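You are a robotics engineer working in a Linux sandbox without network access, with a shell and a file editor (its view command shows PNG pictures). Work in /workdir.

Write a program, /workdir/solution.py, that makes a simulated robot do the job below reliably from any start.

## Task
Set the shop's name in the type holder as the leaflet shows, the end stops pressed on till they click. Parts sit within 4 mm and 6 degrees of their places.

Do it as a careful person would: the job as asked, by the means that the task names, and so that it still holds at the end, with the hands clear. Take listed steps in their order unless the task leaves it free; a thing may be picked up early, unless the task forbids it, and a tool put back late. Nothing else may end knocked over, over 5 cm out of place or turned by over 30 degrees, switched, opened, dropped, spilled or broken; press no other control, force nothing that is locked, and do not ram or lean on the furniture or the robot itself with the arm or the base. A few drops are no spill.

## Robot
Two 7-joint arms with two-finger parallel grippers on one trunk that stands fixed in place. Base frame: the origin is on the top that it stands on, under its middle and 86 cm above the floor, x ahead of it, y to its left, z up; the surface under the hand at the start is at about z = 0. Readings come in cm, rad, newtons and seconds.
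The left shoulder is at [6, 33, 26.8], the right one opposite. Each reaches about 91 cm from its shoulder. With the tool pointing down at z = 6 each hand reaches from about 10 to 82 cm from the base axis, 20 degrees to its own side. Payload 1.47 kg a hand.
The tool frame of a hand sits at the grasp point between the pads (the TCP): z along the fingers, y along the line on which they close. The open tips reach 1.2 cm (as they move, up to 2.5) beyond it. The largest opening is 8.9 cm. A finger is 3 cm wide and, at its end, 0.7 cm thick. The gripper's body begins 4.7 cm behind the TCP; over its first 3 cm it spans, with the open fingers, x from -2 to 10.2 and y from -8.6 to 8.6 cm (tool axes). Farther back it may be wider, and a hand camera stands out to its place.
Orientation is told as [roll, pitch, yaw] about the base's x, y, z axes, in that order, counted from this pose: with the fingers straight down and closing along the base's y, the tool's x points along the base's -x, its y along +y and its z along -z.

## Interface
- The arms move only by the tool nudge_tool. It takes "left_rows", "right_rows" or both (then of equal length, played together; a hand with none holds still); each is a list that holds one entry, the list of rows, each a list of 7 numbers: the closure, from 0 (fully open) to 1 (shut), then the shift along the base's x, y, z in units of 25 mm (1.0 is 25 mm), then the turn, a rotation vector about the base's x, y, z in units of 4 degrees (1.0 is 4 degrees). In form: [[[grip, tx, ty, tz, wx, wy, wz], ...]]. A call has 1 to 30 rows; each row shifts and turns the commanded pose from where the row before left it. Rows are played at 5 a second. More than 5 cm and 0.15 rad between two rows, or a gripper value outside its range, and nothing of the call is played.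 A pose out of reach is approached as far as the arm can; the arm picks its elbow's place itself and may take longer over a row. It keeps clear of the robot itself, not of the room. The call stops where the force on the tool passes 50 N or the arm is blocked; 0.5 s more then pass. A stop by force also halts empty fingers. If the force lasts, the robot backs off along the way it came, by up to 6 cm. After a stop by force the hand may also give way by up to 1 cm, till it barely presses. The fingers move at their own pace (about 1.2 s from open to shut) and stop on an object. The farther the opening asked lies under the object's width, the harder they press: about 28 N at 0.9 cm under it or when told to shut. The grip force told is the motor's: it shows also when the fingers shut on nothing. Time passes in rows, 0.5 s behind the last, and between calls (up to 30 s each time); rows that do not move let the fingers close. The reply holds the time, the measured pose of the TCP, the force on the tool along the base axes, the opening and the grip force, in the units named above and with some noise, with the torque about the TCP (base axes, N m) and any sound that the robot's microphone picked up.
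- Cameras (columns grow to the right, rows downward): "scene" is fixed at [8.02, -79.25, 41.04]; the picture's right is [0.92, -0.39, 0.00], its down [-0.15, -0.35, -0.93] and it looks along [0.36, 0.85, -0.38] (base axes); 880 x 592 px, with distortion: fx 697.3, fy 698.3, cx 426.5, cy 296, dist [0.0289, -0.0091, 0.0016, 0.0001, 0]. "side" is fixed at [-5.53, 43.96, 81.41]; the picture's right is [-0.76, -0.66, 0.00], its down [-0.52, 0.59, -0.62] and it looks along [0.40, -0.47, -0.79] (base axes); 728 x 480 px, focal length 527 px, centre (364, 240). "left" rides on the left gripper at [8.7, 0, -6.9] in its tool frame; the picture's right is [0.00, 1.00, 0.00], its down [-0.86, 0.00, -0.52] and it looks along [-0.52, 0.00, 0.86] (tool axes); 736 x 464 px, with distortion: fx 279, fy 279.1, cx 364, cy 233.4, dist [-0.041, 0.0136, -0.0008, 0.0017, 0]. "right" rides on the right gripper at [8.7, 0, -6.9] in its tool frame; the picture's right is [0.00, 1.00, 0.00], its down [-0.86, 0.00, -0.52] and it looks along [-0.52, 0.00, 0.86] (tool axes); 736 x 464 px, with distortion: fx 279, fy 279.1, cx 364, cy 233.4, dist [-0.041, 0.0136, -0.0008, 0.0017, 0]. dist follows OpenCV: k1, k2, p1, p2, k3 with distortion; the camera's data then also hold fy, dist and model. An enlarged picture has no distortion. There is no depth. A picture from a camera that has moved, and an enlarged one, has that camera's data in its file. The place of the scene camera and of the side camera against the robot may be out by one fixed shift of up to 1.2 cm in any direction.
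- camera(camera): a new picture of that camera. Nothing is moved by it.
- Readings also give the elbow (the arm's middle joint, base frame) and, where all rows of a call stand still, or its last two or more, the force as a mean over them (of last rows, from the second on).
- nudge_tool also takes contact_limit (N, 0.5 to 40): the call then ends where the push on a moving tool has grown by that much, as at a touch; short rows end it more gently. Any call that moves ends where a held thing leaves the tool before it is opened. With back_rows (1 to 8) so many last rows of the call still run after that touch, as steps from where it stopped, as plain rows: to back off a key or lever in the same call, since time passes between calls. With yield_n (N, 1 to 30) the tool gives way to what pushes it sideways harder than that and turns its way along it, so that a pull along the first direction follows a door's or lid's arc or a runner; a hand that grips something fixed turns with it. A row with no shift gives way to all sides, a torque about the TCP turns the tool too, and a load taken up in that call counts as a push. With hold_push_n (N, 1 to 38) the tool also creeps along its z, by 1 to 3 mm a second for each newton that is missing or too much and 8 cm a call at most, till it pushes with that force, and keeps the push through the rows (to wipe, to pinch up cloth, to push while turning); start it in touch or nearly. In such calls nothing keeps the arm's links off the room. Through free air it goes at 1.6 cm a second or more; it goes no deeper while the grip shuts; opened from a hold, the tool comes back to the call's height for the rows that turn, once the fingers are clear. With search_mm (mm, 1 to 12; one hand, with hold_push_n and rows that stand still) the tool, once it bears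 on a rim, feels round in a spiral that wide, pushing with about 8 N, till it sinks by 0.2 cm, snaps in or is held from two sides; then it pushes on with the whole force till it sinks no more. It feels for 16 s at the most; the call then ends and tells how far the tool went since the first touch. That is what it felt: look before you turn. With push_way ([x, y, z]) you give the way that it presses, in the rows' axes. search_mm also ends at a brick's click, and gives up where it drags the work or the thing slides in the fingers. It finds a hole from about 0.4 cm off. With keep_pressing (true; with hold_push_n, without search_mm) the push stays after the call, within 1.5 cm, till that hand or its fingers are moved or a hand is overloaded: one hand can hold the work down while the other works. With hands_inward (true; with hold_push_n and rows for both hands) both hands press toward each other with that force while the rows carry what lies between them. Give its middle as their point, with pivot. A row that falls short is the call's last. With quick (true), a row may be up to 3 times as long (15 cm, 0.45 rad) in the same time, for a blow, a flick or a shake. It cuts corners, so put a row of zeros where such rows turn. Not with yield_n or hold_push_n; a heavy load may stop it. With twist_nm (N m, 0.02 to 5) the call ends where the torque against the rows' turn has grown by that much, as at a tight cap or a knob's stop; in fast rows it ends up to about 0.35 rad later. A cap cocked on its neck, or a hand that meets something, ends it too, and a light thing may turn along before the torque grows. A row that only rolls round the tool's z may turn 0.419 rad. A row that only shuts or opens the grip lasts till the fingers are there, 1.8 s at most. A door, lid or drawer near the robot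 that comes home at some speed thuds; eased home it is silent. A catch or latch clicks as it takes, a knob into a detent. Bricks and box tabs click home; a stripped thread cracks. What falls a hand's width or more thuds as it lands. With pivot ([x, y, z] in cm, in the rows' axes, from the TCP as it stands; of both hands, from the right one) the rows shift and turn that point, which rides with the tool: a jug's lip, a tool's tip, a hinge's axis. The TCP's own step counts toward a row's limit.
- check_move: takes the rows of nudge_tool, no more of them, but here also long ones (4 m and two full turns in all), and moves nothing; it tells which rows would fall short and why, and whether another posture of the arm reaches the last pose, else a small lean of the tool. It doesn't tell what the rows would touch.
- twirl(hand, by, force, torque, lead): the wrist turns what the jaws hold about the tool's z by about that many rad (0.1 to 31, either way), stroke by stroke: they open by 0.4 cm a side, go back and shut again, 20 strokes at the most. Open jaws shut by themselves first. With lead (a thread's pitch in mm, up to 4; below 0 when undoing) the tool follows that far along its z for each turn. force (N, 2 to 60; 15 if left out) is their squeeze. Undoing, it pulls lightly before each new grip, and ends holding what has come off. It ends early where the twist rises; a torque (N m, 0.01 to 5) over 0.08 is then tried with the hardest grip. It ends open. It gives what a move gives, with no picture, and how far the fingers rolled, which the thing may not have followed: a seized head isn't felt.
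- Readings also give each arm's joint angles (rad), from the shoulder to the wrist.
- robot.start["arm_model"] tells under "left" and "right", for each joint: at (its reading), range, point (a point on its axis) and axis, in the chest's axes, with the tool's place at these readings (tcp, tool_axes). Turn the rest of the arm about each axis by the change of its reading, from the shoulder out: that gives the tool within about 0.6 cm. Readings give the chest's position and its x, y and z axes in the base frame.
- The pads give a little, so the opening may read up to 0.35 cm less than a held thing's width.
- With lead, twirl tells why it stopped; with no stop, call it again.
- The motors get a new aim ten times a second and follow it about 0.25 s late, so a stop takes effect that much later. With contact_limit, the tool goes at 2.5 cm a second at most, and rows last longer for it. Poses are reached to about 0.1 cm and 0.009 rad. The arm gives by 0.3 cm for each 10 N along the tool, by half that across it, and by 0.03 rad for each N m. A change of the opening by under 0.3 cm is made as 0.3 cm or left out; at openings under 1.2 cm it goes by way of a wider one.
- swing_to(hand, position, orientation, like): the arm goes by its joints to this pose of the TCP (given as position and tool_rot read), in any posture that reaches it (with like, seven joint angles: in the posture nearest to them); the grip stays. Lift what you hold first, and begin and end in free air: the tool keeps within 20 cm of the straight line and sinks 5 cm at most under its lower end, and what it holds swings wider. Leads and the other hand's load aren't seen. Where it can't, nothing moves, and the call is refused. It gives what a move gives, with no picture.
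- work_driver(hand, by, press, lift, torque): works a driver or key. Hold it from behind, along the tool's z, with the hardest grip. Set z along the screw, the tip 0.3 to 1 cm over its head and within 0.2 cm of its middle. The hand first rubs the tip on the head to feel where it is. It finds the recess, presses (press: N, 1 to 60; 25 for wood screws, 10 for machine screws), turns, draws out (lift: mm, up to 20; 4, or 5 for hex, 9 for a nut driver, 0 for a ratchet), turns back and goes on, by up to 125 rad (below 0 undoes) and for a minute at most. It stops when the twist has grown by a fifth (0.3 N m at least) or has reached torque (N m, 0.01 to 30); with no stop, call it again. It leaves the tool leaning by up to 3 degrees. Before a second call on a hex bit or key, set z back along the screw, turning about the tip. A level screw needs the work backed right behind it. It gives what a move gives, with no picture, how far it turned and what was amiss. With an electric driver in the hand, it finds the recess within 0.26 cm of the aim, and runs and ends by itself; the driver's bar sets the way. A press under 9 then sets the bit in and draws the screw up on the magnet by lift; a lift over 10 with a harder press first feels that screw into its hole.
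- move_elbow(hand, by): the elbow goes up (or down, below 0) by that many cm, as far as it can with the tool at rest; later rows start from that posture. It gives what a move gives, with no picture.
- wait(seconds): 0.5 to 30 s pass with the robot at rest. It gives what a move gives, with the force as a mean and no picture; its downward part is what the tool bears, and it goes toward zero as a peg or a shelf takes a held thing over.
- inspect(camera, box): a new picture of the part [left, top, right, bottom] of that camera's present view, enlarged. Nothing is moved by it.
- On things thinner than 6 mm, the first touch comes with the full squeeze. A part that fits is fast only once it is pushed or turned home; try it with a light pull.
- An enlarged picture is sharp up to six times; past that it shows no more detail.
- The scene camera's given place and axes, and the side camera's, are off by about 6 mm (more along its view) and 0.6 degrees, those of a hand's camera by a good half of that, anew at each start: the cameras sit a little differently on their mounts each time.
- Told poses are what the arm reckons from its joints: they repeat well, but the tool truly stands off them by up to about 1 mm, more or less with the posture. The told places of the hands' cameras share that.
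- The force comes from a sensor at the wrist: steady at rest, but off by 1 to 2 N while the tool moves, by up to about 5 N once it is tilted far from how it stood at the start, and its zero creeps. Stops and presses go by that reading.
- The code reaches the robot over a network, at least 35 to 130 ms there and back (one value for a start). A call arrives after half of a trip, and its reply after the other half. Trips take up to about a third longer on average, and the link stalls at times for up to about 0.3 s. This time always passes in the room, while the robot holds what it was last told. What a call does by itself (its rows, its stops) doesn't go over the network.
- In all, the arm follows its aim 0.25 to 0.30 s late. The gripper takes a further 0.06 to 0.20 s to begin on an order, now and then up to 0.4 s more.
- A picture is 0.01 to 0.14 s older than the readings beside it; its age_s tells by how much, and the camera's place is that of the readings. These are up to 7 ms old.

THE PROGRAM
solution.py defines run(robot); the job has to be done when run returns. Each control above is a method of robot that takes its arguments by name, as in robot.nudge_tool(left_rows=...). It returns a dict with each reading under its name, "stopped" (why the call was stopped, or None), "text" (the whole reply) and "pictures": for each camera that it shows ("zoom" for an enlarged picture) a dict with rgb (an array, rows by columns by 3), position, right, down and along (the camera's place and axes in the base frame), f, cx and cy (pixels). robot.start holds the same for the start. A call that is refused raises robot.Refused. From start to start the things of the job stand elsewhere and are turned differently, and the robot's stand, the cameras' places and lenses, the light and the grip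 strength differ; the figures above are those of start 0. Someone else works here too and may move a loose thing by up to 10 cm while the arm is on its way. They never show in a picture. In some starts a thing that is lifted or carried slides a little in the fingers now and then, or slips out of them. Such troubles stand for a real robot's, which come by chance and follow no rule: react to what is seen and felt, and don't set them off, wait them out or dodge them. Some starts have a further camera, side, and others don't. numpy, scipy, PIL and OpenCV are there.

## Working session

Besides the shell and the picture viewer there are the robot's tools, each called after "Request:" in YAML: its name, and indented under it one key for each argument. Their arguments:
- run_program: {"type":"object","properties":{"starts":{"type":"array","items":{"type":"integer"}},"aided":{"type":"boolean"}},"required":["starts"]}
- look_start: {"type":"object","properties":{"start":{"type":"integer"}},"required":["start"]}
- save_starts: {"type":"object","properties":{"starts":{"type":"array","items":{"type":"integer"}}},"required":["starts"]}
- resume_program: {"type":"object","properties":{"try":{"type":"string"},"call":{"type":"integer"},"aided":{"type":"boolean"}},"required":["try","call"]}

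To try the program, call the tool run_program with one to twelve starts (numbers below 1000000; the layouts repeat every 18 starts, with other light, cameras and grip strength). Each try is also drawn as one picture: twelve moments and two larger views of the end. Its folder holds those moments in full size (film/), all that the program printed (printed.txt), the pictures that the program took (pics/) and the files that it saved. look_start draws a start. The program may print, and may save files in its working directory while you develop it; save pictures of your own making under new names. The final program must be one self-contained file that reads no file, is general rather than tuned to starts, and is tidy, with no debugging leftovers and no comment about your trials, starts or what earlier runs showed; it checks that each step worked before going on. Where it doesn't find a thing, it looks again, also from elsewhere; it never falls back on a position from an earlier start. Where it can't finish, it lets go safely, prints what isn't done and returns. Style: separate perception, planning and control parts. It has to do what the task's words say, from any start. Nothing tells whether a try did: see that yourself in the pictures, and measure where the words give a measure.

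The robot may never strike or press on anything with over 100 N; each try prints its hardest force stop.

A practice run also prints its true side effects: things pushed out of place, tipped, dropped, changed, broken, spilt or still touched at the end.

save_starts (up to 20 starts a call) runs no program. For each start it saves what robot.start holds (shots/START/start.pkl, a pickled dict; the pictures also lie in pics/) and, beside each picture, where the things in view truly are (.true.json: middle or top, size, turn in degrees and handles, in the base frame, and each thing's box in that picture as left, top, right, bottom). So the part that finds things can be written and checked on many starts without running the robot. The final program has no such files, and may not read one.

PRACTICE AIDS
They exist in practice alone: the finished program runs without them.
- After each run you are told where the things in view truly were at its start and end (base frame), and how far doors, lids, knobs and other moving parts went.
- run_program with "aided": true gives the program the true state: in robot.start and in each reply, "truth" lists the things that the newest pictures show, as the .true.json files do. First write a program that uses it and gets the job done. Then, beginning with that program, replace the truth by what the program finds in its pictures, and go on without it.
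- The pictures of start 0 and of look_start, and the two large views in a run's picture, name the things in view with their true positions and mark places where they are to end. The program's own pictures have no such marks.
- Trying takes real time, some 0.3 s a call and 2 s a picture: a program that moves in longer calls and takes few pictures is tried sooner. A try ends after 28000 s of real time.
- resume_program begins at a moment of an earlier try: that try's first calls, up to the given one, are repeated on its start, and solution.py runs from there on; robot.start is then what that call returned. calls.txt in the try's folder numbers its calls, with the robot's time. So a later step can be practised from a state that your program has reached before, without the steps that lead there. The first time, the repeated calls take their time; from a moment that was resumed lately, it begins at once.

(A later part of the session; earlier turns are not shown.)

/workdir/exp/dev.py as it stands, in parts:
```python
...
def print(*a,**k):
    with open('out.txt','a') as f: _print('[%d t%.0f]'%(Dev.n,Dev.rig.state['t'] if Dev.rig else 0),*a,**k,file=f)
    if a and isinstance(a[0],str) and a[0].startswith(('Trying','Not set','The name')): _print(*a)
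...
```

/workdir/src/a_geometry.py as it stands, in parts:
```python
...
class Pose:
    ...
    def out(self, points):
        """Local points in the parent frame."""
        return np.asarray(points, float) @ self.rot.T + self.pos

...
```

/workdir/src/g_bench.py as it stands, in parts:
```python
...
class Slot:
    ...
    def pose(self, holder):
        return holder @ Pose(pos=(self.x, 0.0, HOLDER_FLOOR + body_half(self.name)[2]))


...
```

```bash
cd /workdir && sed -n 128,162p runs/013_start0/calls.txt | cut -c1-220; grep -h "swing failed" runs/013_start*/out.txt | cut -c1-150; python3 - <<'E'
import pickle
st=pickle.load(open('shots/0/start.pkl','rb')); print(st['arm_model']['left']['range'])
E
```

```text
128 229.2 s swing_to
129 229.3 s inspect
130 232.0 s swing_to
131 232.1 s inspect
132 239.5 s swing_to
133 242.2 s swing_to
134 244.8 s nudge_tool
135 244.9 s inspect
136 247.0 s nudge_tool
137 250.8 s nudge_tool
138 252.4 s nudge_tool
139 254.4 s nudge_tool
140 256.1 s swing_to
141 256.2 s inspect
142 256.4 s inspect
143 258.2 s nudge_tool
144 263.1 s nudge_tool
145 270.1 s nudge_tool
146 271.9 s nudge_tool
147 273.7 s nudge_tool
148 275.7 s nudge_tool
149 275.8 s inspect
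150 285.1 s swing_to
151 290.2 s swing_to
152 292.0 s swing_to
153 314.9 s swing_to
154 331.3 s swing_to
155 334.5 s swing_to
156 336.3 s nudge_tool
157 336.4 s inspect
158 338.3 s nudge_tool
159 342.1 s nudge_tool
160 344.1 s nudge_tool
161 346.5 s nudge_tool
162 348.9 s swing_to
[131 t232]    swing failed [-0.72 -1.07  0.86  3.03  0.82  1.15 -1.52] [-1.75 -0.96 -0.07  2.98 -0.03  1.55  0.07]
[152 t292]    swing failed [-2.44  1.1   2.24  3.02 -0.86  1.17  1.28] [-2.03  0.61  1.82  2.56 -0.85  1.29  1.62]
[152 t292]    swing failed [-2.51  0.99  2.29  3.01 -0.79  1.08  1.2 ] [-2.03  0.61  1.82  2.56 -0.85  1.29  1.62]
[152 t292]    swing failed [-2.32  1.28  2.15  3.03 -0.97  1.34  1.4 ] [-2.03  0.61  1.82  2.56 -0.85  1.29  1.62]
[153 t315]    swing failed [-0.87 -1.24  0.98  3.03  0.95  1.3   1.48] [-1.42 -0.46  1.48  2.76  0.06  1.25  1.59]
[153 t315]    swing failed [-0.63 -0.96  0.79  3.02  0.74  1.05  1.72] [-1.42 -0.46  1.48  2.76  0.06  1.25  1.59]
[262 t558]    swing failed [-1.05 -0.47  0.72  2.86 -2.67 -0.71  2.52] [-0.66 -0.49  0.21  2.66 -1.42  0.24  2.61]
[262 t558]    swing failed [-0.96 -0.48  0.64  2.88 -2.7  -0.7   2.56] [-0.66 -0.49  0.21  2.66 -1.42  0.24  2.61]
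[342 t718]    swing failed [-0.15 -0.03  0.72  2.37 -0.19  0.87 -1.04] [ 0.22 -0.02  0.36  2.38 -0.2   0.86 -1.04]
[345 t723]    swing failed [ 0.74 -0.03 -0.38  2.51 -0.02  0.65 -1.72] [ 0.31 -0.02  0.06  2.52  0.    0.65 -1.74]
[346 t727]    swing failed [ 1.45 -0.01 -0.91  2.5  -0.61  0.75 -1.08] [ 0.38 -0.01  0.16  2.51 -0.6   0.74 -1.09]
[347 t733]    swing failed [-0.23 -0.03  0.59  2.51  0.02  0.65 -1.76] [ 0.3  -0.02  0.06  2.51  0.    0.65 -1.74]
[396 t830]    swing failed [-0.08 -0.18  0.76  2.52 -0.88  0.24 -0.88] [-0.08 -0.42  0.93  2.65 -1.75 -0.15 -0.12]
[396 t830]    swing failed [ 0.61  0.27  0.85  2.26 -0.8   0.89 -0.96] [-0.08 -0.42  0.93  2.65 -1.75 -0.15 -0.12]
[396 t830]    swing failed [ 0.43  0.01  0.41  2.54 -0.76  0.49 -1.48] [-0.08 -0.42  0.93  2.65 -1.75 -0.15 -0.12]
[396 t830]    swing failed [ 0.34  0.14  1.02  2.45 -0.9   0.57 -1.4 ] [-0.08 -0.42  0.93  2.65 -1.75 -0.15 -0.12]
[396 t830]    swing failed [ 0.14 -0.05  0.57  2.68 -0.65  0.17 -2.16] [-0.08 -0.42  0.93  2.65 -1.75 -0.15 -0.12]
[396 t830]    swing failed [-0.13  0.26  1.07  2.33 -0.83  0.9  -0.92] [-0.08 -0.42  0.93  2.65 -1.75 -0.15 -0.12]
[492 t1021]    swing failed [-0.75 -0.28  0.81  2.7  -1.26 -0.05  1.3 ] [-0.76 -0.47  0.81  2.83 -2.62 -0.72  2.59]
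[493 t1022]    swing failed [-0.64 -0.25  0.76  2.65 -1.33 -0.08  1.35] [-0.74 -0.53  0.76  2.82 -2.63 -0.8   2.58]
[493 t1022]    swing failed [-0.69 -0.3   0.74  2.7  -1.27 -0.08  1.23] [-0.74 -0.53  0.76  2.82 -2.63 -0.8   2.58]
[493 t1022]    swing failed [-0.57 -0.29  0.54  2.7  -1.3  -0.08  1.17] [-0.74 -0.53  0.76  2.82 -2.63 -0.8   2.58]
[493 t1022]    swing failed [-0.73 -0.35  0.55  2.75 -1.27 -0.09  0.99] [-0.74 -0.53  0.76  2.82 -2.63 -0.8   2.58]
[493 t1022]    swing failed [-0.77 -0.48  0.39  2.87 -1.31 -0.07  0.83] [-0.74 -0.53  0.76  2.82 -2.63 -0.8   2.58]
[493 t1022]    swing failed [-0.69 -0.49  0.46  2.87 -1.26 -0.07  0.93] [-0.74 -0.53  0.76  2.82 -2.63 -0.8   2.58]
[511 t1064]    swing failed [-0.79 -0.48  0.82  2.84 -2.6  -0.72  2.56] [ 0.77 -0.81  0.29  2.96 -1.6   0.36  0.83]
[518 t1082]    swing failed [ 0.43 -0.27 -0.73  2.68 -0.54  1.03  2.72] [ 1.05 -0.74 -0.9   2.9  -0.48  1.23 -2.59]
[519 t1083]    swing failed [ 0.47  0.13 -0.76  2.35 -0.09  1.07  2.76] [ 1.03 -0.8  -0.85  2.88 -0.45  1.31 -2.58]
[519 t1083]    swing failed [ 1.28  0.03 -1.57  2.61 -0.16  1.29  0.92] [ 1.03 -0.8  -0.85  2.88 -0.45  1.31 -2.58]
[519 t1083]    swing failed [ 0.55 -0.37 -1.13  2.62 -0.63  1.13  2.92] [ 1.03 -0.8  -0.85  2.88 -0.45  1.31 -2.58]
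[519 t1083]    swing failed [ 0.89  0.37 -0.98  2.17  0.23  1.17  2.76] [ 1.03 -0.8  -0.85  2.88 -0.45  1.31 -2.58]
[519 t1083]    swing failed [ 1.11  0.44 -1.08  2.16  0.36  1.21  2.8 ] [ 1.03 -0.8  -0.85  2.88 -0.45  1.31 -2.58]
[294 t578]    swing failed [-1.04 -0.48  0.69  2.87 -2.67 -0.71  2.2 ] [-0.37 -0.18  0.63  2.58 -1.42  0.04  1.77]
[299 t591]    swing failed [ 1.94  0.71 -0.24  2.89  1.68 -1.51  1.34] [ 1.65  0.1   0.08  2.94  1.72 -0.98  1.53]
[362 t714]    swing failed [ 0.89 -0.07 -0.44  2.56  1.64  0.25  1.5 ] [ 1.13 -0.32 -0.17  2.83  2.83 -0.58  1.24]
[363 t716]    swing failed [ 1.21 -0.17 -0.08  2.65  1.31 -0.02 -0.21] [ 1.13 -0.38 -0.17  2.81  2.85 -0.64  1.21]
[363 t716]    swing failed [ 1.35  0.07 -0.86  2.62  1.9   0.    1.61] [ 1.13 -0.38 -0.17  2.81  2.85 -0.64  1.21]
[363 t716]    swing failed [ 0.86 -0.19 -0.13  2.69  1.36 -0.08 -0.65] [ 1.13 -0.38 -0.17  2.81  2.85 -0.64  1.21]
[363 t716]    swing failed [ 1.55  0.1  -0.95  2.64  1.74 -0.1   2.09] [ 1.13 -0.38 -0.17  2.81  2.85 -0.64  1.21]
[363 t716]    swing failed [ 1.58  0.11 -0.91  2.61  1.75 -0.09  2.18] [ 1.13 -0.38 -0.17  2.81  2.85 -0.64  1.21]
[364 t719]    swing failed [ 1.21  0.39 -1.25  2.63  1.71  0.18  1.47] [ 1.   -0.09 -0.66  2.54  2.27 -0.52  1.18]
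[385 t760]    swing failed [ 0.83  0.48 -0.39  2.2  -0.85  1.29  2.6 ] [ 1.22 -0.63 -1.36  2.65 -1.    0.76 -2.38]
[428 t855]    swing failed [-0.03 -0.03  0.9   2.42  0.03  0.74 -2.64] [ 0.49 -0.02  0.38  2.42  0.01  0.74 -2.62]
[[-3.05433, 3.05433], [-2.02458, 2.05949], [-3.05433, 3.05433], [-0.05236, 3.15905], [-3.05433, 3.05433], [-1.65806, 3.10669], [-3.05433, 3.05433]]
```

```bash
cd /workdir && cat > lg.sh <<'E'
#!/bin/bash
# lg.sh RUNDIR FROM TO [width] : log without plain swings / grips
awk -v a=$2 -v b=$3 '{n=substr($1,2)+0} n>=a&&n<=b' runs/$1/out.txt | grep -vE '^\[[0-9]+ t[0-9]+\]     swing [lr] .* [0-9.]+  +$' | sed -E "s/stopped in row ([0-9]+) \([a-z]+ hand\): /r\1 /; s/the force on the tool changed.*/TOUCH/; s/; the commanded pose.*//; s/'contact_limit'/cl/; s/'hold_push_n'/push/; s/'search_mm'/s/; s/ t[0-9]+\]/]/; s/  +/ /g; s/truth (letter )?//; s/ type err/ e/" | cut -c1-${4:-170}
E
chmod +x lg.sh; grep -E "refit|drop|holder here|Trying|MOVE" runs/013_start0/out.txt | awk '{n=substr($1,2)+0} n>=232' | sed -E "s/ t[0-9]+\]/]/; s/  +/ /g; s/truth (letter )?//; s/ type err/ e/" | cut -c1-180 | head -90
```

```text
[233] refit diamond True share 0.86 moved [0.23 0.04 0.45] [ 0.37 -2.39 0.27] [33.07 -7.6 3.62] yaw 131.7 tilt 2.4 | diamond e [-0.13 0.1 0.32] yaw -48.0 tilt 0
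[242] Trying again: the diamond doesn't sit in its place.
[242] MOVE diamond right [33.29 -7.76 3.25] up [-0. 0. 1.] -> slot [33.3 -7.71 3.54] ax1 op3.3 cost 3.9 tilt 0/0 cpu 80
[245] refit diamond True share 0.91 moved [ 0.23 -0.05 -0.02] [ 1. 0.48 -0.43] [33.41 -7.96 3.23] yaw -48.7 tilt 1.1 | diamond e [ 0.21 -0.26 -0.07] yaw -48.0 tilt 0
[251] refit diamond True share 0.82 moved [-0.19 -0.12 0.17] [ 0.1 2.24 -0.15] [33.18 -7.56 9.24] yaw -48.9 tilt 2.1 | diamond e [ 0.08 -0.16 0.04] yaw -48.0 tilt 1
[252] holder here True [0.1 0.07 0.47] -0.20
[252] drop 0.0
[260] refit diamond True share 0.61 moved [ 0.08 0.01 -0.16] [ 1.72 3.2 -0.14] [33.24 -7.74 2.91] yaw -49.0 tilt 3.6 | diamond e [ 0.04 -0.04 -0.39] yaw -48.0 tilt 0
[260] MOVE O left [21.01 34.06 0.97] up [1. 0. 0.] -> stage [26. 52. 0.98] ax1 op3.3 cost 0.0 tilt 0/0 cpu 82
[262] Trying again: no way was found to the O.
[262] MOVE O left [21.01 34.06 0.97] up [1. 0. 0.] -> stage [36. 48. 0.98] ax1 op3.3 cost 0.4 tilt 0/0 cpu 83
[262] Trying again: no way was found to the O.
[262] MOVE O left [21.01 34.06 0.97] up [1. 0. 0.] -> stage [30. 46. 0.98] ax1 op3.3 cost 0.6 tilt 22/22 cpu 85
[265] refit O True share 1.00 moved [-0.04 -0. -0.14] [-0.64 -0.54 0.22] [21.14 34.08 0.93] yaw 165.2 tilt 90.5 | o e [ 0.04 0.06 -0.07] yaw -49.0 tilt 90
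[271] refit O True share 1.00 moved [-0.08 -0. -0.13] [-0.22 -8.89 -0.09] [30.09 45.9 6.39] yaw 150.3 tilt 98.8 | o e [ 0.21 -0.05 -0.12] yaw 123.0 tilt 89
[284] MOVE O left [29.73 46.13 0.97] up [ 1. -0. 0.] -> stage [30. 46. 1.29] ax1 op3.3 cost 1.8 tilt 8/65 cpu 86
[287] refit O True share 0.99 moved [ 0.01 -0.04 -0.06] [0.4 0.04 0.04] [29.76 46.07 0.98] yaw 17.8 tilt 90.0 | o e [ 0.07 0.02 -0.02] yaw -30.0 tilt 90
[293] refit O True share 1.00 moved [0.11 0.01 0.04] [-0.13 -0.38 -0.12] [29.97 45.9 6.85] yaw -90.1 tilt 17.5 | o e [-0.03 -0.07 0.04] yaw 90.0 tilt 17
[304] MOVE O left [30.11 45.61 1.05] up [-0. 0. 1.] -> slot [32.24 -6.51 3.54] ax1 op3.3 cost 0.8 tilt 0/0 cpu 89
[307] refit O True share 0.97 moved [-0.11 0.04 -0. ] [-0.34 -0.19 -0.72] [30.06 45.5 1.05] yaw 89.7 tilt 0.4 | o e [-0.04 -0.1 -0.05] yaw 90.0 tilt 0
[313] refit O True share 1.00 moved [-0.02 0. -0.01] [-0.13 0.3 -0.14] [32.22 -6.6 9.16] yaw -48.5 tilt 0.4 | o e [-0.08 -0. 0.16] yaw -49.0 tilt 0
[314] holder here True [-0. 0.1 0.31] 0.15
[314] drop 0.0
[321] refit O True share 1.00 moved [-0.02 -0.06 0.32] [-1.38 -1.18 0.33] [32.11 -6.61 3.55] yaw -48.2 tilt 1.8 | o e [ 0.01 -0.1 0.25] yaw -49.0 tilt 0
[321] MOVE R right [ 31.17 -16.38 0.85] up [-1. 0. 0.] -> stage [ 42. -18. 1.25] ax1 op3.3 cost 2.6 tilt 8/65 cpu 90
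[326] refit R True share 0.99 moved [-0.01 0.09 -0.06] [-0.35 0.28 0.15] [ 31.06 -16.37 0.86] yaw -158.2 tilt 90.3 | r e [-0.08 -0.09 -0.04] yaw -139.0 tilt 90
[332] refit R True share 0.96 moved [-0.12 0.01 0.04] [0.09 0.27 0.04] [ 42.1 -18.17 6.87] yaw 119.8 tilt 17.7 | r e [ 0.08 -0.25 0.07] yaw 120.0 tilt 17
[344] MOVE R right [ 42.01 -18.18 1.05] up [-0. -0. 1.] -> slot [31.04 -5.14 3.54] ax1 op3.3 cost 1.1 tilt 0/0 cpu 92
[345] Trying again: no way was found to the R.
[345] MOVE R right [ 42.01 -18.18 1.05] up [-0. -0. 1.] -> slot [31.04 -5.14 3.54] ax1 op3.3 cost 2.6 tilt 22/23 cpu 94
[346] Trying again: no way was found to the R.
[346] MOVE R right [ 42.01 -18.18 1.05] up [-0. -0. 1.] -> slot [31.04 -5.14 3.54] ax1 op3.3 cost 3.6 tilt 0/0 cpu 99
[347] Trying again: no way was found to the R.
[347] MOVE R right [ 42.01 -18.18 1.05] up [-0. -0. 1.] -> stage [ 42. -18. 1.05] ax0 op2.9 cost 0.0 tilt 0/0 cpu 104
[351] refit R True share 0.96 moved [-0.01 -0.07 0.02] [-0.04 -0.23 -1.2 ] [ 42.07 -18.15 1.07] yaw 119.1 tilt 0.2 | r e [ 0.07 -0.05 -0.03] yaw 120.0 tilt 0
[357] refit R True share 0.99 moved [-0.02 0.1 0.19] [-0.55 -0.06 0.08] [ 41.96 -18.14 6.84] yaw 120.1 tilt 0.6 | r e [-0.04 -0.14 0.14] yaw 120.0 tilt 0
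[368] MOVE R right [ 42.1 -17.89 1.05] up [-0. 0. 1.] -> slot [31.04 -5.14 3.54] ax1 op3.3 cost 1.1 tilt 0/0 cpu 106
[371] refit R True share 0.96 moved [-0.2 0.07 0.03] [-0.55 -1.68 -0.59] [ 42.14 -18.1 1.08] yaw 119.6 tilt 1.8 | r e [ 0.14 -0.3 -0.02] yaw 120.0 tilt 0
[377] refit R True share 0.97 moved [0.28 0.08 0.16] [0.28 0.58 0.33] [31.18 -5.3 9.28] yaw -48.5 tilt 0.9 | r e [ 0.08 -0.1 0.18] yaw -48.0 tilt 2
[378] holder here True [-0. 0.06 0.34] -0.12
[378] drop 0.15000000000000002
[385] refit R True share 0.98 moved [ 0.02 -0.04 0.2 ] [-1.53 -0.9 1.08] [30.97 -5.22 3.41] yaw -47.8 tilt 1.8 | r e [ 0.07 -0.02 0.11] yaw -49.0 tilt 0
[385] MOVE R left [21.57 16.4 1.06] up [ 0. -1. -0.] -> stage [38. 4. 1.32] ax0 op2.9 cost 1.6 tilt 22/50 cpu 106
[391] refit R True share 0.98 moved [ 0.04 -0.05 0.02] [-0.07 -0.46 -0.21] [21.55 16.44 1.11] yaw 95.3 tilt 90.1 | r e [-0.05 0.03 0.01] yaw 95.0 tilt 90
[396] Trying again: no way was found for the R.
[410] MOVE R left [38.04 4.1 1.06] up [ 0. -1. 0.] -> stage [38. 4. 1.32] ax0 op2.9 cost 1.6 tilt 23/50 cpu 108
[413] refit R True share 0.98 moved [-0.08 -0.05 -0.05] [-0.07 -1.57 -0.47] [38.01 4. 1.11] yaw 41.1 tilt 90.1 | r e [-0.06 0.08 0.01] yaw 39.0 tilt 90
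[419] refit R True share 1.00 moved [-0.01 -0.02 -0.12] [-0.88 -0.14 0.25] [38.1 4.13 6.72] yaw 150.3 tilt 18.0 | r e [-0.02 0.11 0.02] yaw 150.0 tilt 17
[430] MOVE R left [38.05 4.12 1.05] up [-0. 0. 1.] -> slot [29.92 -3.86 3.54] ax1 op3.3 cost 1.1 tilt 0/0 cpu 110
[433] refit R True share 0.96 moved [0.07 0.01 0.01] [-0.27 0.25 0.61] [37.99 4.15 1.06] yaw 150.5 tilt 0.4 | r e [-0.11 0.05 -0.04] yaw 150.0 tilt 0
[439] refit R True share 0.79 moved [-0.07 -0.02 -0.04] [ 0.28 3.07 -0.3 ] [29.93 -3.82 9.07] yaw -48.9 tilt 3.2 | r e [ 0.03 -0.12 -0.03] yaw -49.0 tilt 0
[440] holder here True [-0. 0.1 0.36] 0.08
[440] drop 0.05
[447] refit R True share 0.80 moved [-0.15 -0. 0.38] [ 0.34 -3.24 -0.33] [29.74 -3.82 3.56] yaw -49.0 tilt 3.3 | r e [-0.07 0.09 0.26] yaw -50.0 tilt 0
[447] MOVE A right [ 31.61 -35.51 2.28] up [0.19 0.01 0.98] -> slot [28.68 -2.45 3.54] ax1 op3.3 cost 0.7 tilt 11/0 cpu 112
[452] refit A True share 0.93 moved [-0.02 0.03 0.01] [0.23 0.03 0.68] [ 31.58 -35.5 2.29] yaw 30.3 tilt 11.2 | a e [-0.04 -0.11 0.09] yaw 30.0 tilt 11
[458] refit A True share 0.99 moved [ 0.15 -0.07 0.1 ] [-0.01 0.54 -0.13] [28.72 -2.55 9.18] yaw -48.9 tilt 0.6 | a e [ 0.12 -0.15 0.18] yaw -49.0 tilt 1
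[459] holder here True [0. 0.07 0.28] -0.10
[459] drop 0.05
[466] refit A True share 0.97 moved [-0.13 -0.05 0.03] [-1.92 1.8 0.44] [28.51 -2.42 3.29] yaw -48.4 tilt 2.6 | a e [-0.09 0.08 -0.01] yaw -49.0 tilt 0
[466] MOVE V left [31.21 21.85 2.34] up [-0.13 -0.06 0.99] -> slot [27.39 -0.98 3.54] ax1 op3.3 cost 0.9 tilt 8/0 cpu 113
[470] refit V True share 0.99 moved [ 0.02 0.04 -0. ] [-0.15 -0.26 0.25] [31.24 21.89 2.33] yaw -17.5 tilt 8.3 | v e [-0.05 -0.01 0.13] yaw -18.0 tilt 9
[476] refit V True share 1.00 moved [-0.01 0.05 -0.01] [0.15 0.66 0.39] [27.33 -0.98 9.12] yaw -48.4 tilt 0.7 | v e [-0.07 0.02 0.12] yaw -49.0 tilt 1
[477] holder here True [0. 0.14 0.32] 0.14
[477] drop 0.0
[484] refit V True share 0.63 moved [-0.02 -0.02 -0.2 ] [ 1.6 -3.04 -0.39] [27.26 -1.07 3.02] yaw -49.0 tilt 3.4 | v e [-0.04 -0.07 -0.28] yaw -49.0 tilt 0
[484] MOVE E left [21.75 27.96 0.79] up [ 1. -0. 0.] -> stage [44. 30. 0.79] ax1 op3.3 cost 0.5 tilt 0/0 cpu 115
[488] refit E True share 0.99 moved [ 0.01 -0. 0.11] [ 0.45 0.25 -0.03] [21.63 27.97 0.8 ] yaw -13.7 tilt 89.7 | e e [-0.16 0.08 -0. ] yaw -129.0 tilt 90
[492] Trying again: no way was found for the E.
[510] MOVE E left [21.83 27.99 0.79] up [1. 0. 0.] -> stage [44. 30. 0.79] ax1 op3.3 cost 0.6 tilt 0/0 cpu 120
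[511] Trying again: no way was found to the E.
[511] MOVE E left [21.83 27.99 0.79] up [1. 0. 0.] -> stage [30. 46. 0.79] ax1 op3.3 cost 1.7 tilt 22/22 cpu 122
[514] refit E True share 0.99 moved [-0.02 -0.02 -0.01] [-0.18 -0.2 0.01] [21.84 27.97 0.77] yaw 169.5 tilt 90.2 | e e [ 0.04 -0.02 -0.03] yaw 173.0 tilt 90
[518] Trying again: no way was found for the E.
[533] MOVE E left [45.95 24.1 0.79] up [ 1. -0. 0.] -> stage [46. 24. 1.24] ax1 op3.3 cost 2.4 tilt 7/65 cpu 123
[538] refit E True share 0.99 moved [ 0. -0.04 -0.06] [ 0.09 -0.4 -0.15] [46.01 24.05 0.79] yaw -166.9 tilt 90.4 | e e [ 0.01 -0.03 -0.01] yaw 172.0 tilt 90
[545] refit E True share 1.00 moved [ 0.04 -0.06 -0.04] [ 0.14 -0.16 0.03] [45.88 23.9 6.74] yaw -120.2 tilt 17.7 | e e [-0.1 -0.08 0.03] yaw -120.0 tilt 17
[558] MOVE E left [45.83 23.77 1.05] up [-0. -0. 1.] -> slot [26.26 0.31 3.54] ax1 op3.3 cost 1.3 tilt 0/0 cpu 126
[561] refit E True share 0.99 moved [-0.1 0.05 0.01] [-0.39 -0.43 -0.77] [45.93 23.84 1.06] yaw -120.3 tilt 0.6 | e e [ 0.03 0.14 -0.04] yaw -120.0 tilt 0
[567] refit E True share 0.96 moved [0.06 0.02 0.09] [-0.23 0.39 0.01] [26.3 0.3 9.23] yaw -48.9 tilt 0.8 | e e [-0.1 -0.01 0.03] yaw -49.0 tilt 1
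[568] holder here True [0. 0.13 0.33] 0.17
[568] drop 0.05
[575] refit E True share 0.84 moved [ 0.07 -0.05 0.36] [-2.32 5.31 0.15] [26.18 0.13 3.57] yaw -48.5 tilt 5.8 | e e [-0.01 -0.17 0.27] yaw -49.0 tilt 0
[580] Trying again: the E doesn't sit in its place.
[603] Trying again: no E was found.
[620] Trying again: no E was found.
[638] Trying again: no E was found.
[661] Trying again: no E was found.
[678] Trying again: no E was found.
[696] Trying again: no E was found.
```

```bash
cd /workdir && wc -l src/*.py exp/dev.py && cat src/a_geometry.py src/b_facts.py
```

```text
   147 src/a_geometry.py
    85 src/b_facts.py
   183 src/c_view.py
    31 src/d_colour.py
   141 src/e_holder.py
   248 src/f_pieces.py
   143 src/g_bench.py
   110 src/h_arm.py
   126 src/i_space.py
    37 src/j_views.py
   250 src/k_moves.py
   109 src/m_rig.py
    52 src/n_travel.py
   161 src/p_scout.py
   189 src/q_handling.py
    62 src/r_job.py
     4 src/z_run.py
    88 exp/dev.py
  2166 total
import dataclasses
import functools
import itertools
import math

import cv2
import numpy as np
from scipy.optimize import least_squares
from scipy.spatial.transform import Rotation

# --------------------------------------------------------------------------
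# Geometry (cm, rad)
# --------------------------------------------------------------------------

EX, EY, EZ = np.eye(3)
HANDS = ("left", "right")
OTHER = {"left": "right", "right": "left"}
SIDE = {"left": 1, "right": -1}
TOOL_DOWN = np.diag([-1.0, 1.0, -1.0])
CORNERS = np.array(list(itertools.product((-1.0, 1.0), repeat=3)))


def unit(v):
    return np.asarray(v, float) / np.linalg.norm(v)


def unit_rows(vectors):
    return vectors / np.linalg.norm(vectors, axis=-1, keepdims=True)


def turn(vector):
    """Rotation matrix of a rotation vector."""
    return cv2.Rodrigues(np.asarray(vector, float))[0]


def turn_vector(matrix):
    return Rotation.from_matrix(matrix).as_rotvec()


def yaw(angle):
    return turn(EZ * angle)


class Pose:
    """A rigid transform: axes (columns of rot) and origin."""

    def __init__(self, rot=None, pos=(0.0, 0.0, 0.0)):
        self.rot = np.eye(3) if rot is None else np.asarray(rot, float)
        self.pos = np.asarray(pos, float)

    def __matmul__(self, other):
        return Pose(self.rot @ other.rot, self.rot @ other.pos + self.pos)

    def inv(self):
        return Pose(self.rot.T, -self.rot.T @ self.pos)

    def out(self, points):
        """Local points in the parent frame."""
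        return np.asarray(points, float) @ self.rot.T + self.pos

    def into(self, points):
        """Parent points in the local frame."""
        return (np.asarray(points, float) - self.pos) @ self.rot

    def shifted(self, step):
        return Pose(self.rot, self.pos + step)

    def nudged(self, step):
        """Shifted by step[:3] and turned about its origin by step[3:6], in parent axes."""
        return Pose(turn(step[3:6]) @ self.rot, self.pos + step[:3])

    def step_to(self, other):
        return np.r_[other.pos - self.pos, turn_vector(other.rot @ self.rot.T)]


def flat_pose(x, y, angle, z=0.0):
    return Pose(yaw(angle), (x, y, z))


def heading(pose):
    return math.atan2(pose.rot[1, 0], pose.rot[0, 0])


class Boxes:
    """Oriented boxes, given as (pose, half sizes)."""

    def __init__(self, items):
        self.rot = np.array([pose.rot for pose, _ in items])
        self.pos = np.array([pose.pos for pose, _ in items])
        self.half = np.array([half for _, half in items], float)

    def distances(self, points):
        """Signed distance of each point from each box."""
        local = np.einsum("...mi,mij->...mj", points[..., None, :] - self.pos, self.rot, optimize=True)
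        return box_distance(local, self.half)

    def gaps(self, rots, places, centres, halves, enough=3.0):
        """For each frame (rots, places), the least gap between these boxes and boxes fixed in that frame."""
        placed = np.einsum("nij,kj->nki", rots, centres) + places[:, None]
        near = self.distances(placed) - np.linalg.norm(halves, axis=1)[:, None] < enough
        frame, own, other = np.nonzero(near)
        relative = np.swapaxes(rots[frame], 1, 2) @ self.rot[other]
        offset = np.einsum("pi,pij->pj", self.pos[other] - placed[frame, own], rots[frame])
        theirs, mine = np.swapaxes(relative, 1, 2), np.broadcast_to(np.eye(3), relative.shape)
        crossed = np.cross(mine[:, :, None], theirs[:, None]).reshape(-1, 9, 3) + 1e-6
        axes = np.concatenate([mine, theirs, crossed / np.linalg.norm(crossed, axis=2, keepdims=True)], 1)
        apart = (np.abs(axes @ offset[..., None]) - np.abs(axes) @ halves[own, :, None]
                 - np.abs(axes @ relative) @ self.half[other, :, None])
        gaps = np.full(len(rots), enough)
        np.minimum.at(gaps, frame, apart.max(axis=(1, 2), initial=-np.inf))
        return gaps

    def hide(self, eye, points):
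        """Whether a box stands between the eye and each point."""
        start = np.einsum("mi,mij->mj", eye - self.pos, self.rot)
        way = np.einsum("...i,mij->...mj", points - eye, self.rot, optimize=True) + 1e-9
        a, b = (-self.half - start) / way, (self.half - start) / way
        enter, leave = np.minimum(a, b).max(-1), np.maximum(a, b).min(-1)
        return np.any((enter < leave) & (enter < 1) & (leave > 0), axis=-1)


def box_distance(local, half):
    outside = np.abs(local) - half
    return np.linalg.norm(np.maximum(outside, 0), axis=-1) + np.minimum(outside.max(-1), 0)


def ball_gaps(centres, radii, balls):
    """For each set of centres, the least gap to the fixed balls."""
    square = (centres ** 2).sum(-1)[..., None] + (balls[:, :3] ** 2).sum(-1) - 2 * centres @ balls[:, :3].T
    return (np.sqrt(np.maximum(square, 0)) - radii[:, None] - balls[:, 3]).min(axis=(1, 2))


def balls_hide(balls, eye, points):
    """Whether a ball stands between the eye and each point."""
    way, offset = points - eye, balls[:, :3] - eye
    length = np.linalg.norm(way, axis=-1, keepdims=True)
    along = way @ offset.T / length
    return np.any((along > 0) & (along < length) & ((offset ** 2).sum(1) - along ** 2 < balls[:, 3] ** 2), axis=-1)


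def spheres(capsules):
    """Spheres (x, y, z, radius) that fill capsules (from, to, radius)."""
    out = []
    for a, b, radius in capsules:
        count = int(np.ceil(np.linalg.norm(np.subtract(b, a)) / (0.8 * radius))) + 1
        out += [(*p, radius) for p in np.linspace(a, b, count)]
    return np.array(out)


# --------------------------------------------------------------------------
# What is known beforehand: the robot's shape, the parts and the leaflet's steps
# --------------------------------------------------------------------------

CAMERA_MOUNT = Pose([[0.0, -0.8563, -0.5164], [1.0, 0.0, 0.0], [0.0, -0.5164, 0.8563]], (8.675, 0.0, -6.89))
FULL_OPENING = 8.89
FINGER_HALF_WIDTH = 1.56

# Capsules (from, to, radius) of the foot and the links, from the shoulder, with the arm straight up.
LINK_CAPSULES = (
    [((0, 0, -24), (0, 0, -12), 4.9)],
    [((0, 0, -10), (0, 0, 0), 5.0)],
    [((0, 0, 0), (0, 7, 0), 5.0), ((0, 7, 0), (0, 7, 9), 4.6), ((0, 7, 9), (0, 0, 13), 4.6),
     ((0, 0, 13), (0, 0, 19), 4.6)],
    [((0, 0, 21), (5.25, 0, 29.3), 4.6)],
    [((5.25, 0, 29.3), (5.25, 6, 29.3), 4.4), ((5.25, 6, 29.3), (-2.5, 0, 42), 4.2),
     ((-2.5, 0, 42), (-2.5, 0, 46), 4.0)],
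    [((-2.5, 0, 48), (-2.5, 0, 52), 4.0), ((-2.5, 0, 52), (-2.5, -6, 57), 3.0),
     ((-2.5, -6, 57), (-2.5, -4, 63.55), 3.5)],
    [((-2.5, -2, 63.55), (-2.5, 1, 63.55), 3.9), ((-10.1, 0, 63), (-10.1, 0, 70), 4.3)],
)
# The gripper's round parts and its camera, in tool axes.
HAND_CAPSULES = [((0, 0, -15), (0, 0, -10), 4.0), ((4, 0, -12), (8.7, 0, -7.5), 1.2),
                 ((8.8, -0.6, -7.4), (8.8, 0.6, -7.4), 1.8)]
MAST_CAPSULES = [((0, 0, 0), (0, 0, 6), 4.7), ((-4, 0, 8), (5, 0, 8), 3.0), ((0, 0, 8), (-13, 0, 70), 3.0)]
FLANGE_RADIUS = 6.4

HOLDER_HALF = np.array([11.68, 3.03])
HOLDER_FLOOR = 2.2
RAIL_TOP = 3.0
RAIL_Y = (1.09, 1.72)
PIN_X = 8.45
PIN_TOP = 3.2
TRAY_HALF = np.array([11.3, 6.1])
TRAY_FLOOR = 1.0
TRAY_TOP = 1.3
LEAFLET_HALF_WIDTH = 21.0
LEAFLET_LEAN = 0.55

# A piece's own axes: x along the line, y up the letter, z out of its face (a stop: away from its hole).
STOP, DIAMOND = "end stop", "diamond"
BODY_DEPTH = 2.12
RELIEF = 0.2
WIDTHS = {STOP: 2.0, DIAMOND: 1.25, "L": 1.4, "E": 1.58, "T": 1.62, "R": 1.7, "N": 1.78, "V": 1.85, "O": 1.95, "A": 2.05}
STOP_SEAM = 0.26
STROKE_WIDTH = 0.27
STROKES = {
    DIAMOND: [[(0, 0.47), (0.38, 0), (0, -0.47), (-0.38, 0), (0, 0.47), (0, -0.47)], [(0.1, 0.2), (0.1, -0.2)],
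              [(-0.1, 0.2), (-0.1, -0.2)]],
    "L": [[(0.47, 0.76), (0.47, -0.75), (-0.48, -0.75)]],
    "E": [[(-0.53, 0.71), (0.52, 0.71), (0.52, -0.76), (-0.53, -0.76)], [(-0.38, 0), (0.52, 0)]],
    "T": [[(-0.58, 0.73), (0.58, 0.73)], [(0, 0.73), (0, -0.78)]],
    "R": [[(0.62, -0.78), (0.62, 0.72), (-0.1, 0.72), (-0.42, 0.6), (-0.56, 0.33), (-0.42, 0.05), (-0.1, -0.06),
           (0.62, -0.06)], [(0, -0.1), (-0.58, -0.76)]],
    "N": [[(-0.63, 0.76), (-0.63, -0.78), (0.63, 0.76), (0.63, -0.78)]],
    "V": [[(-0.68, 0.77), (0, -0.78), (0.68, 0.77)]],
    "O": [[(0.72 * math.cos(k * math.pi / 12), 0.74 * math.sin(k * math.pi / 12) - 0.02) for k in range(25)]],
    "A": [[(-0.77, -0.77), (0, 0.8), (0.77, -0.77)], [(-0.5, -0.29), (0.5, -0.29)]],
}
SAME_UPSIDE_DOWN = (STOP, DIAMOND, "O", "N")
# The leaflet's line in the order of its steps. It runs along the holder's -x, with the label on the -y side.
LINE = (DIAMOND, "O", "R", "R", "A", "V", "E", "L", DIAMOND)
PIECE_COUNT = 13


def body_half(name):
    return np.array([WIDTHS[name], BODY_DEPTH, 2.0 if name == STOP else 2.1]) / 2


def finger_tip(opening):
    """How far the tips reach beyond the TCP; the fingers swing on 5.5 cm links."""
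    return 5.5 * math.sqrt(1 - ((opening / 2 - 0.9) / 5.5) ** 2) - 3.004


def hand_boxes(opening, inward=0.0):
    """Centres and half sizes of boxes round the fingers and the palm, in tool axes."""
    tip, half = finger_tip(opening), opening / 2
    low, high = [(-2.4, -5.3, -10.0), (-5.5, -2.2, -12.0)], [(2.4, 5.3, -4.7), (-2.5, 2.2, -8.0)]
    for near, far, thick in ((0.0, 0.8, 0.95), (0.8, 2.0, 1.5), (2.0, 4.0, 2.4), (4.0, tip + 9.0, 4.1)):
        for inner, outer in ((half - inward, half + thick), (-half - thick, inward - half)):
            low.append((-FINGER_HALF_WIDTH, inner, tip - far))
            high.append((FINGER_HALF_WIDTH, outer, tip - near))
    return np.add(low, high) / 2, np.subtract(high, low) / 2
```

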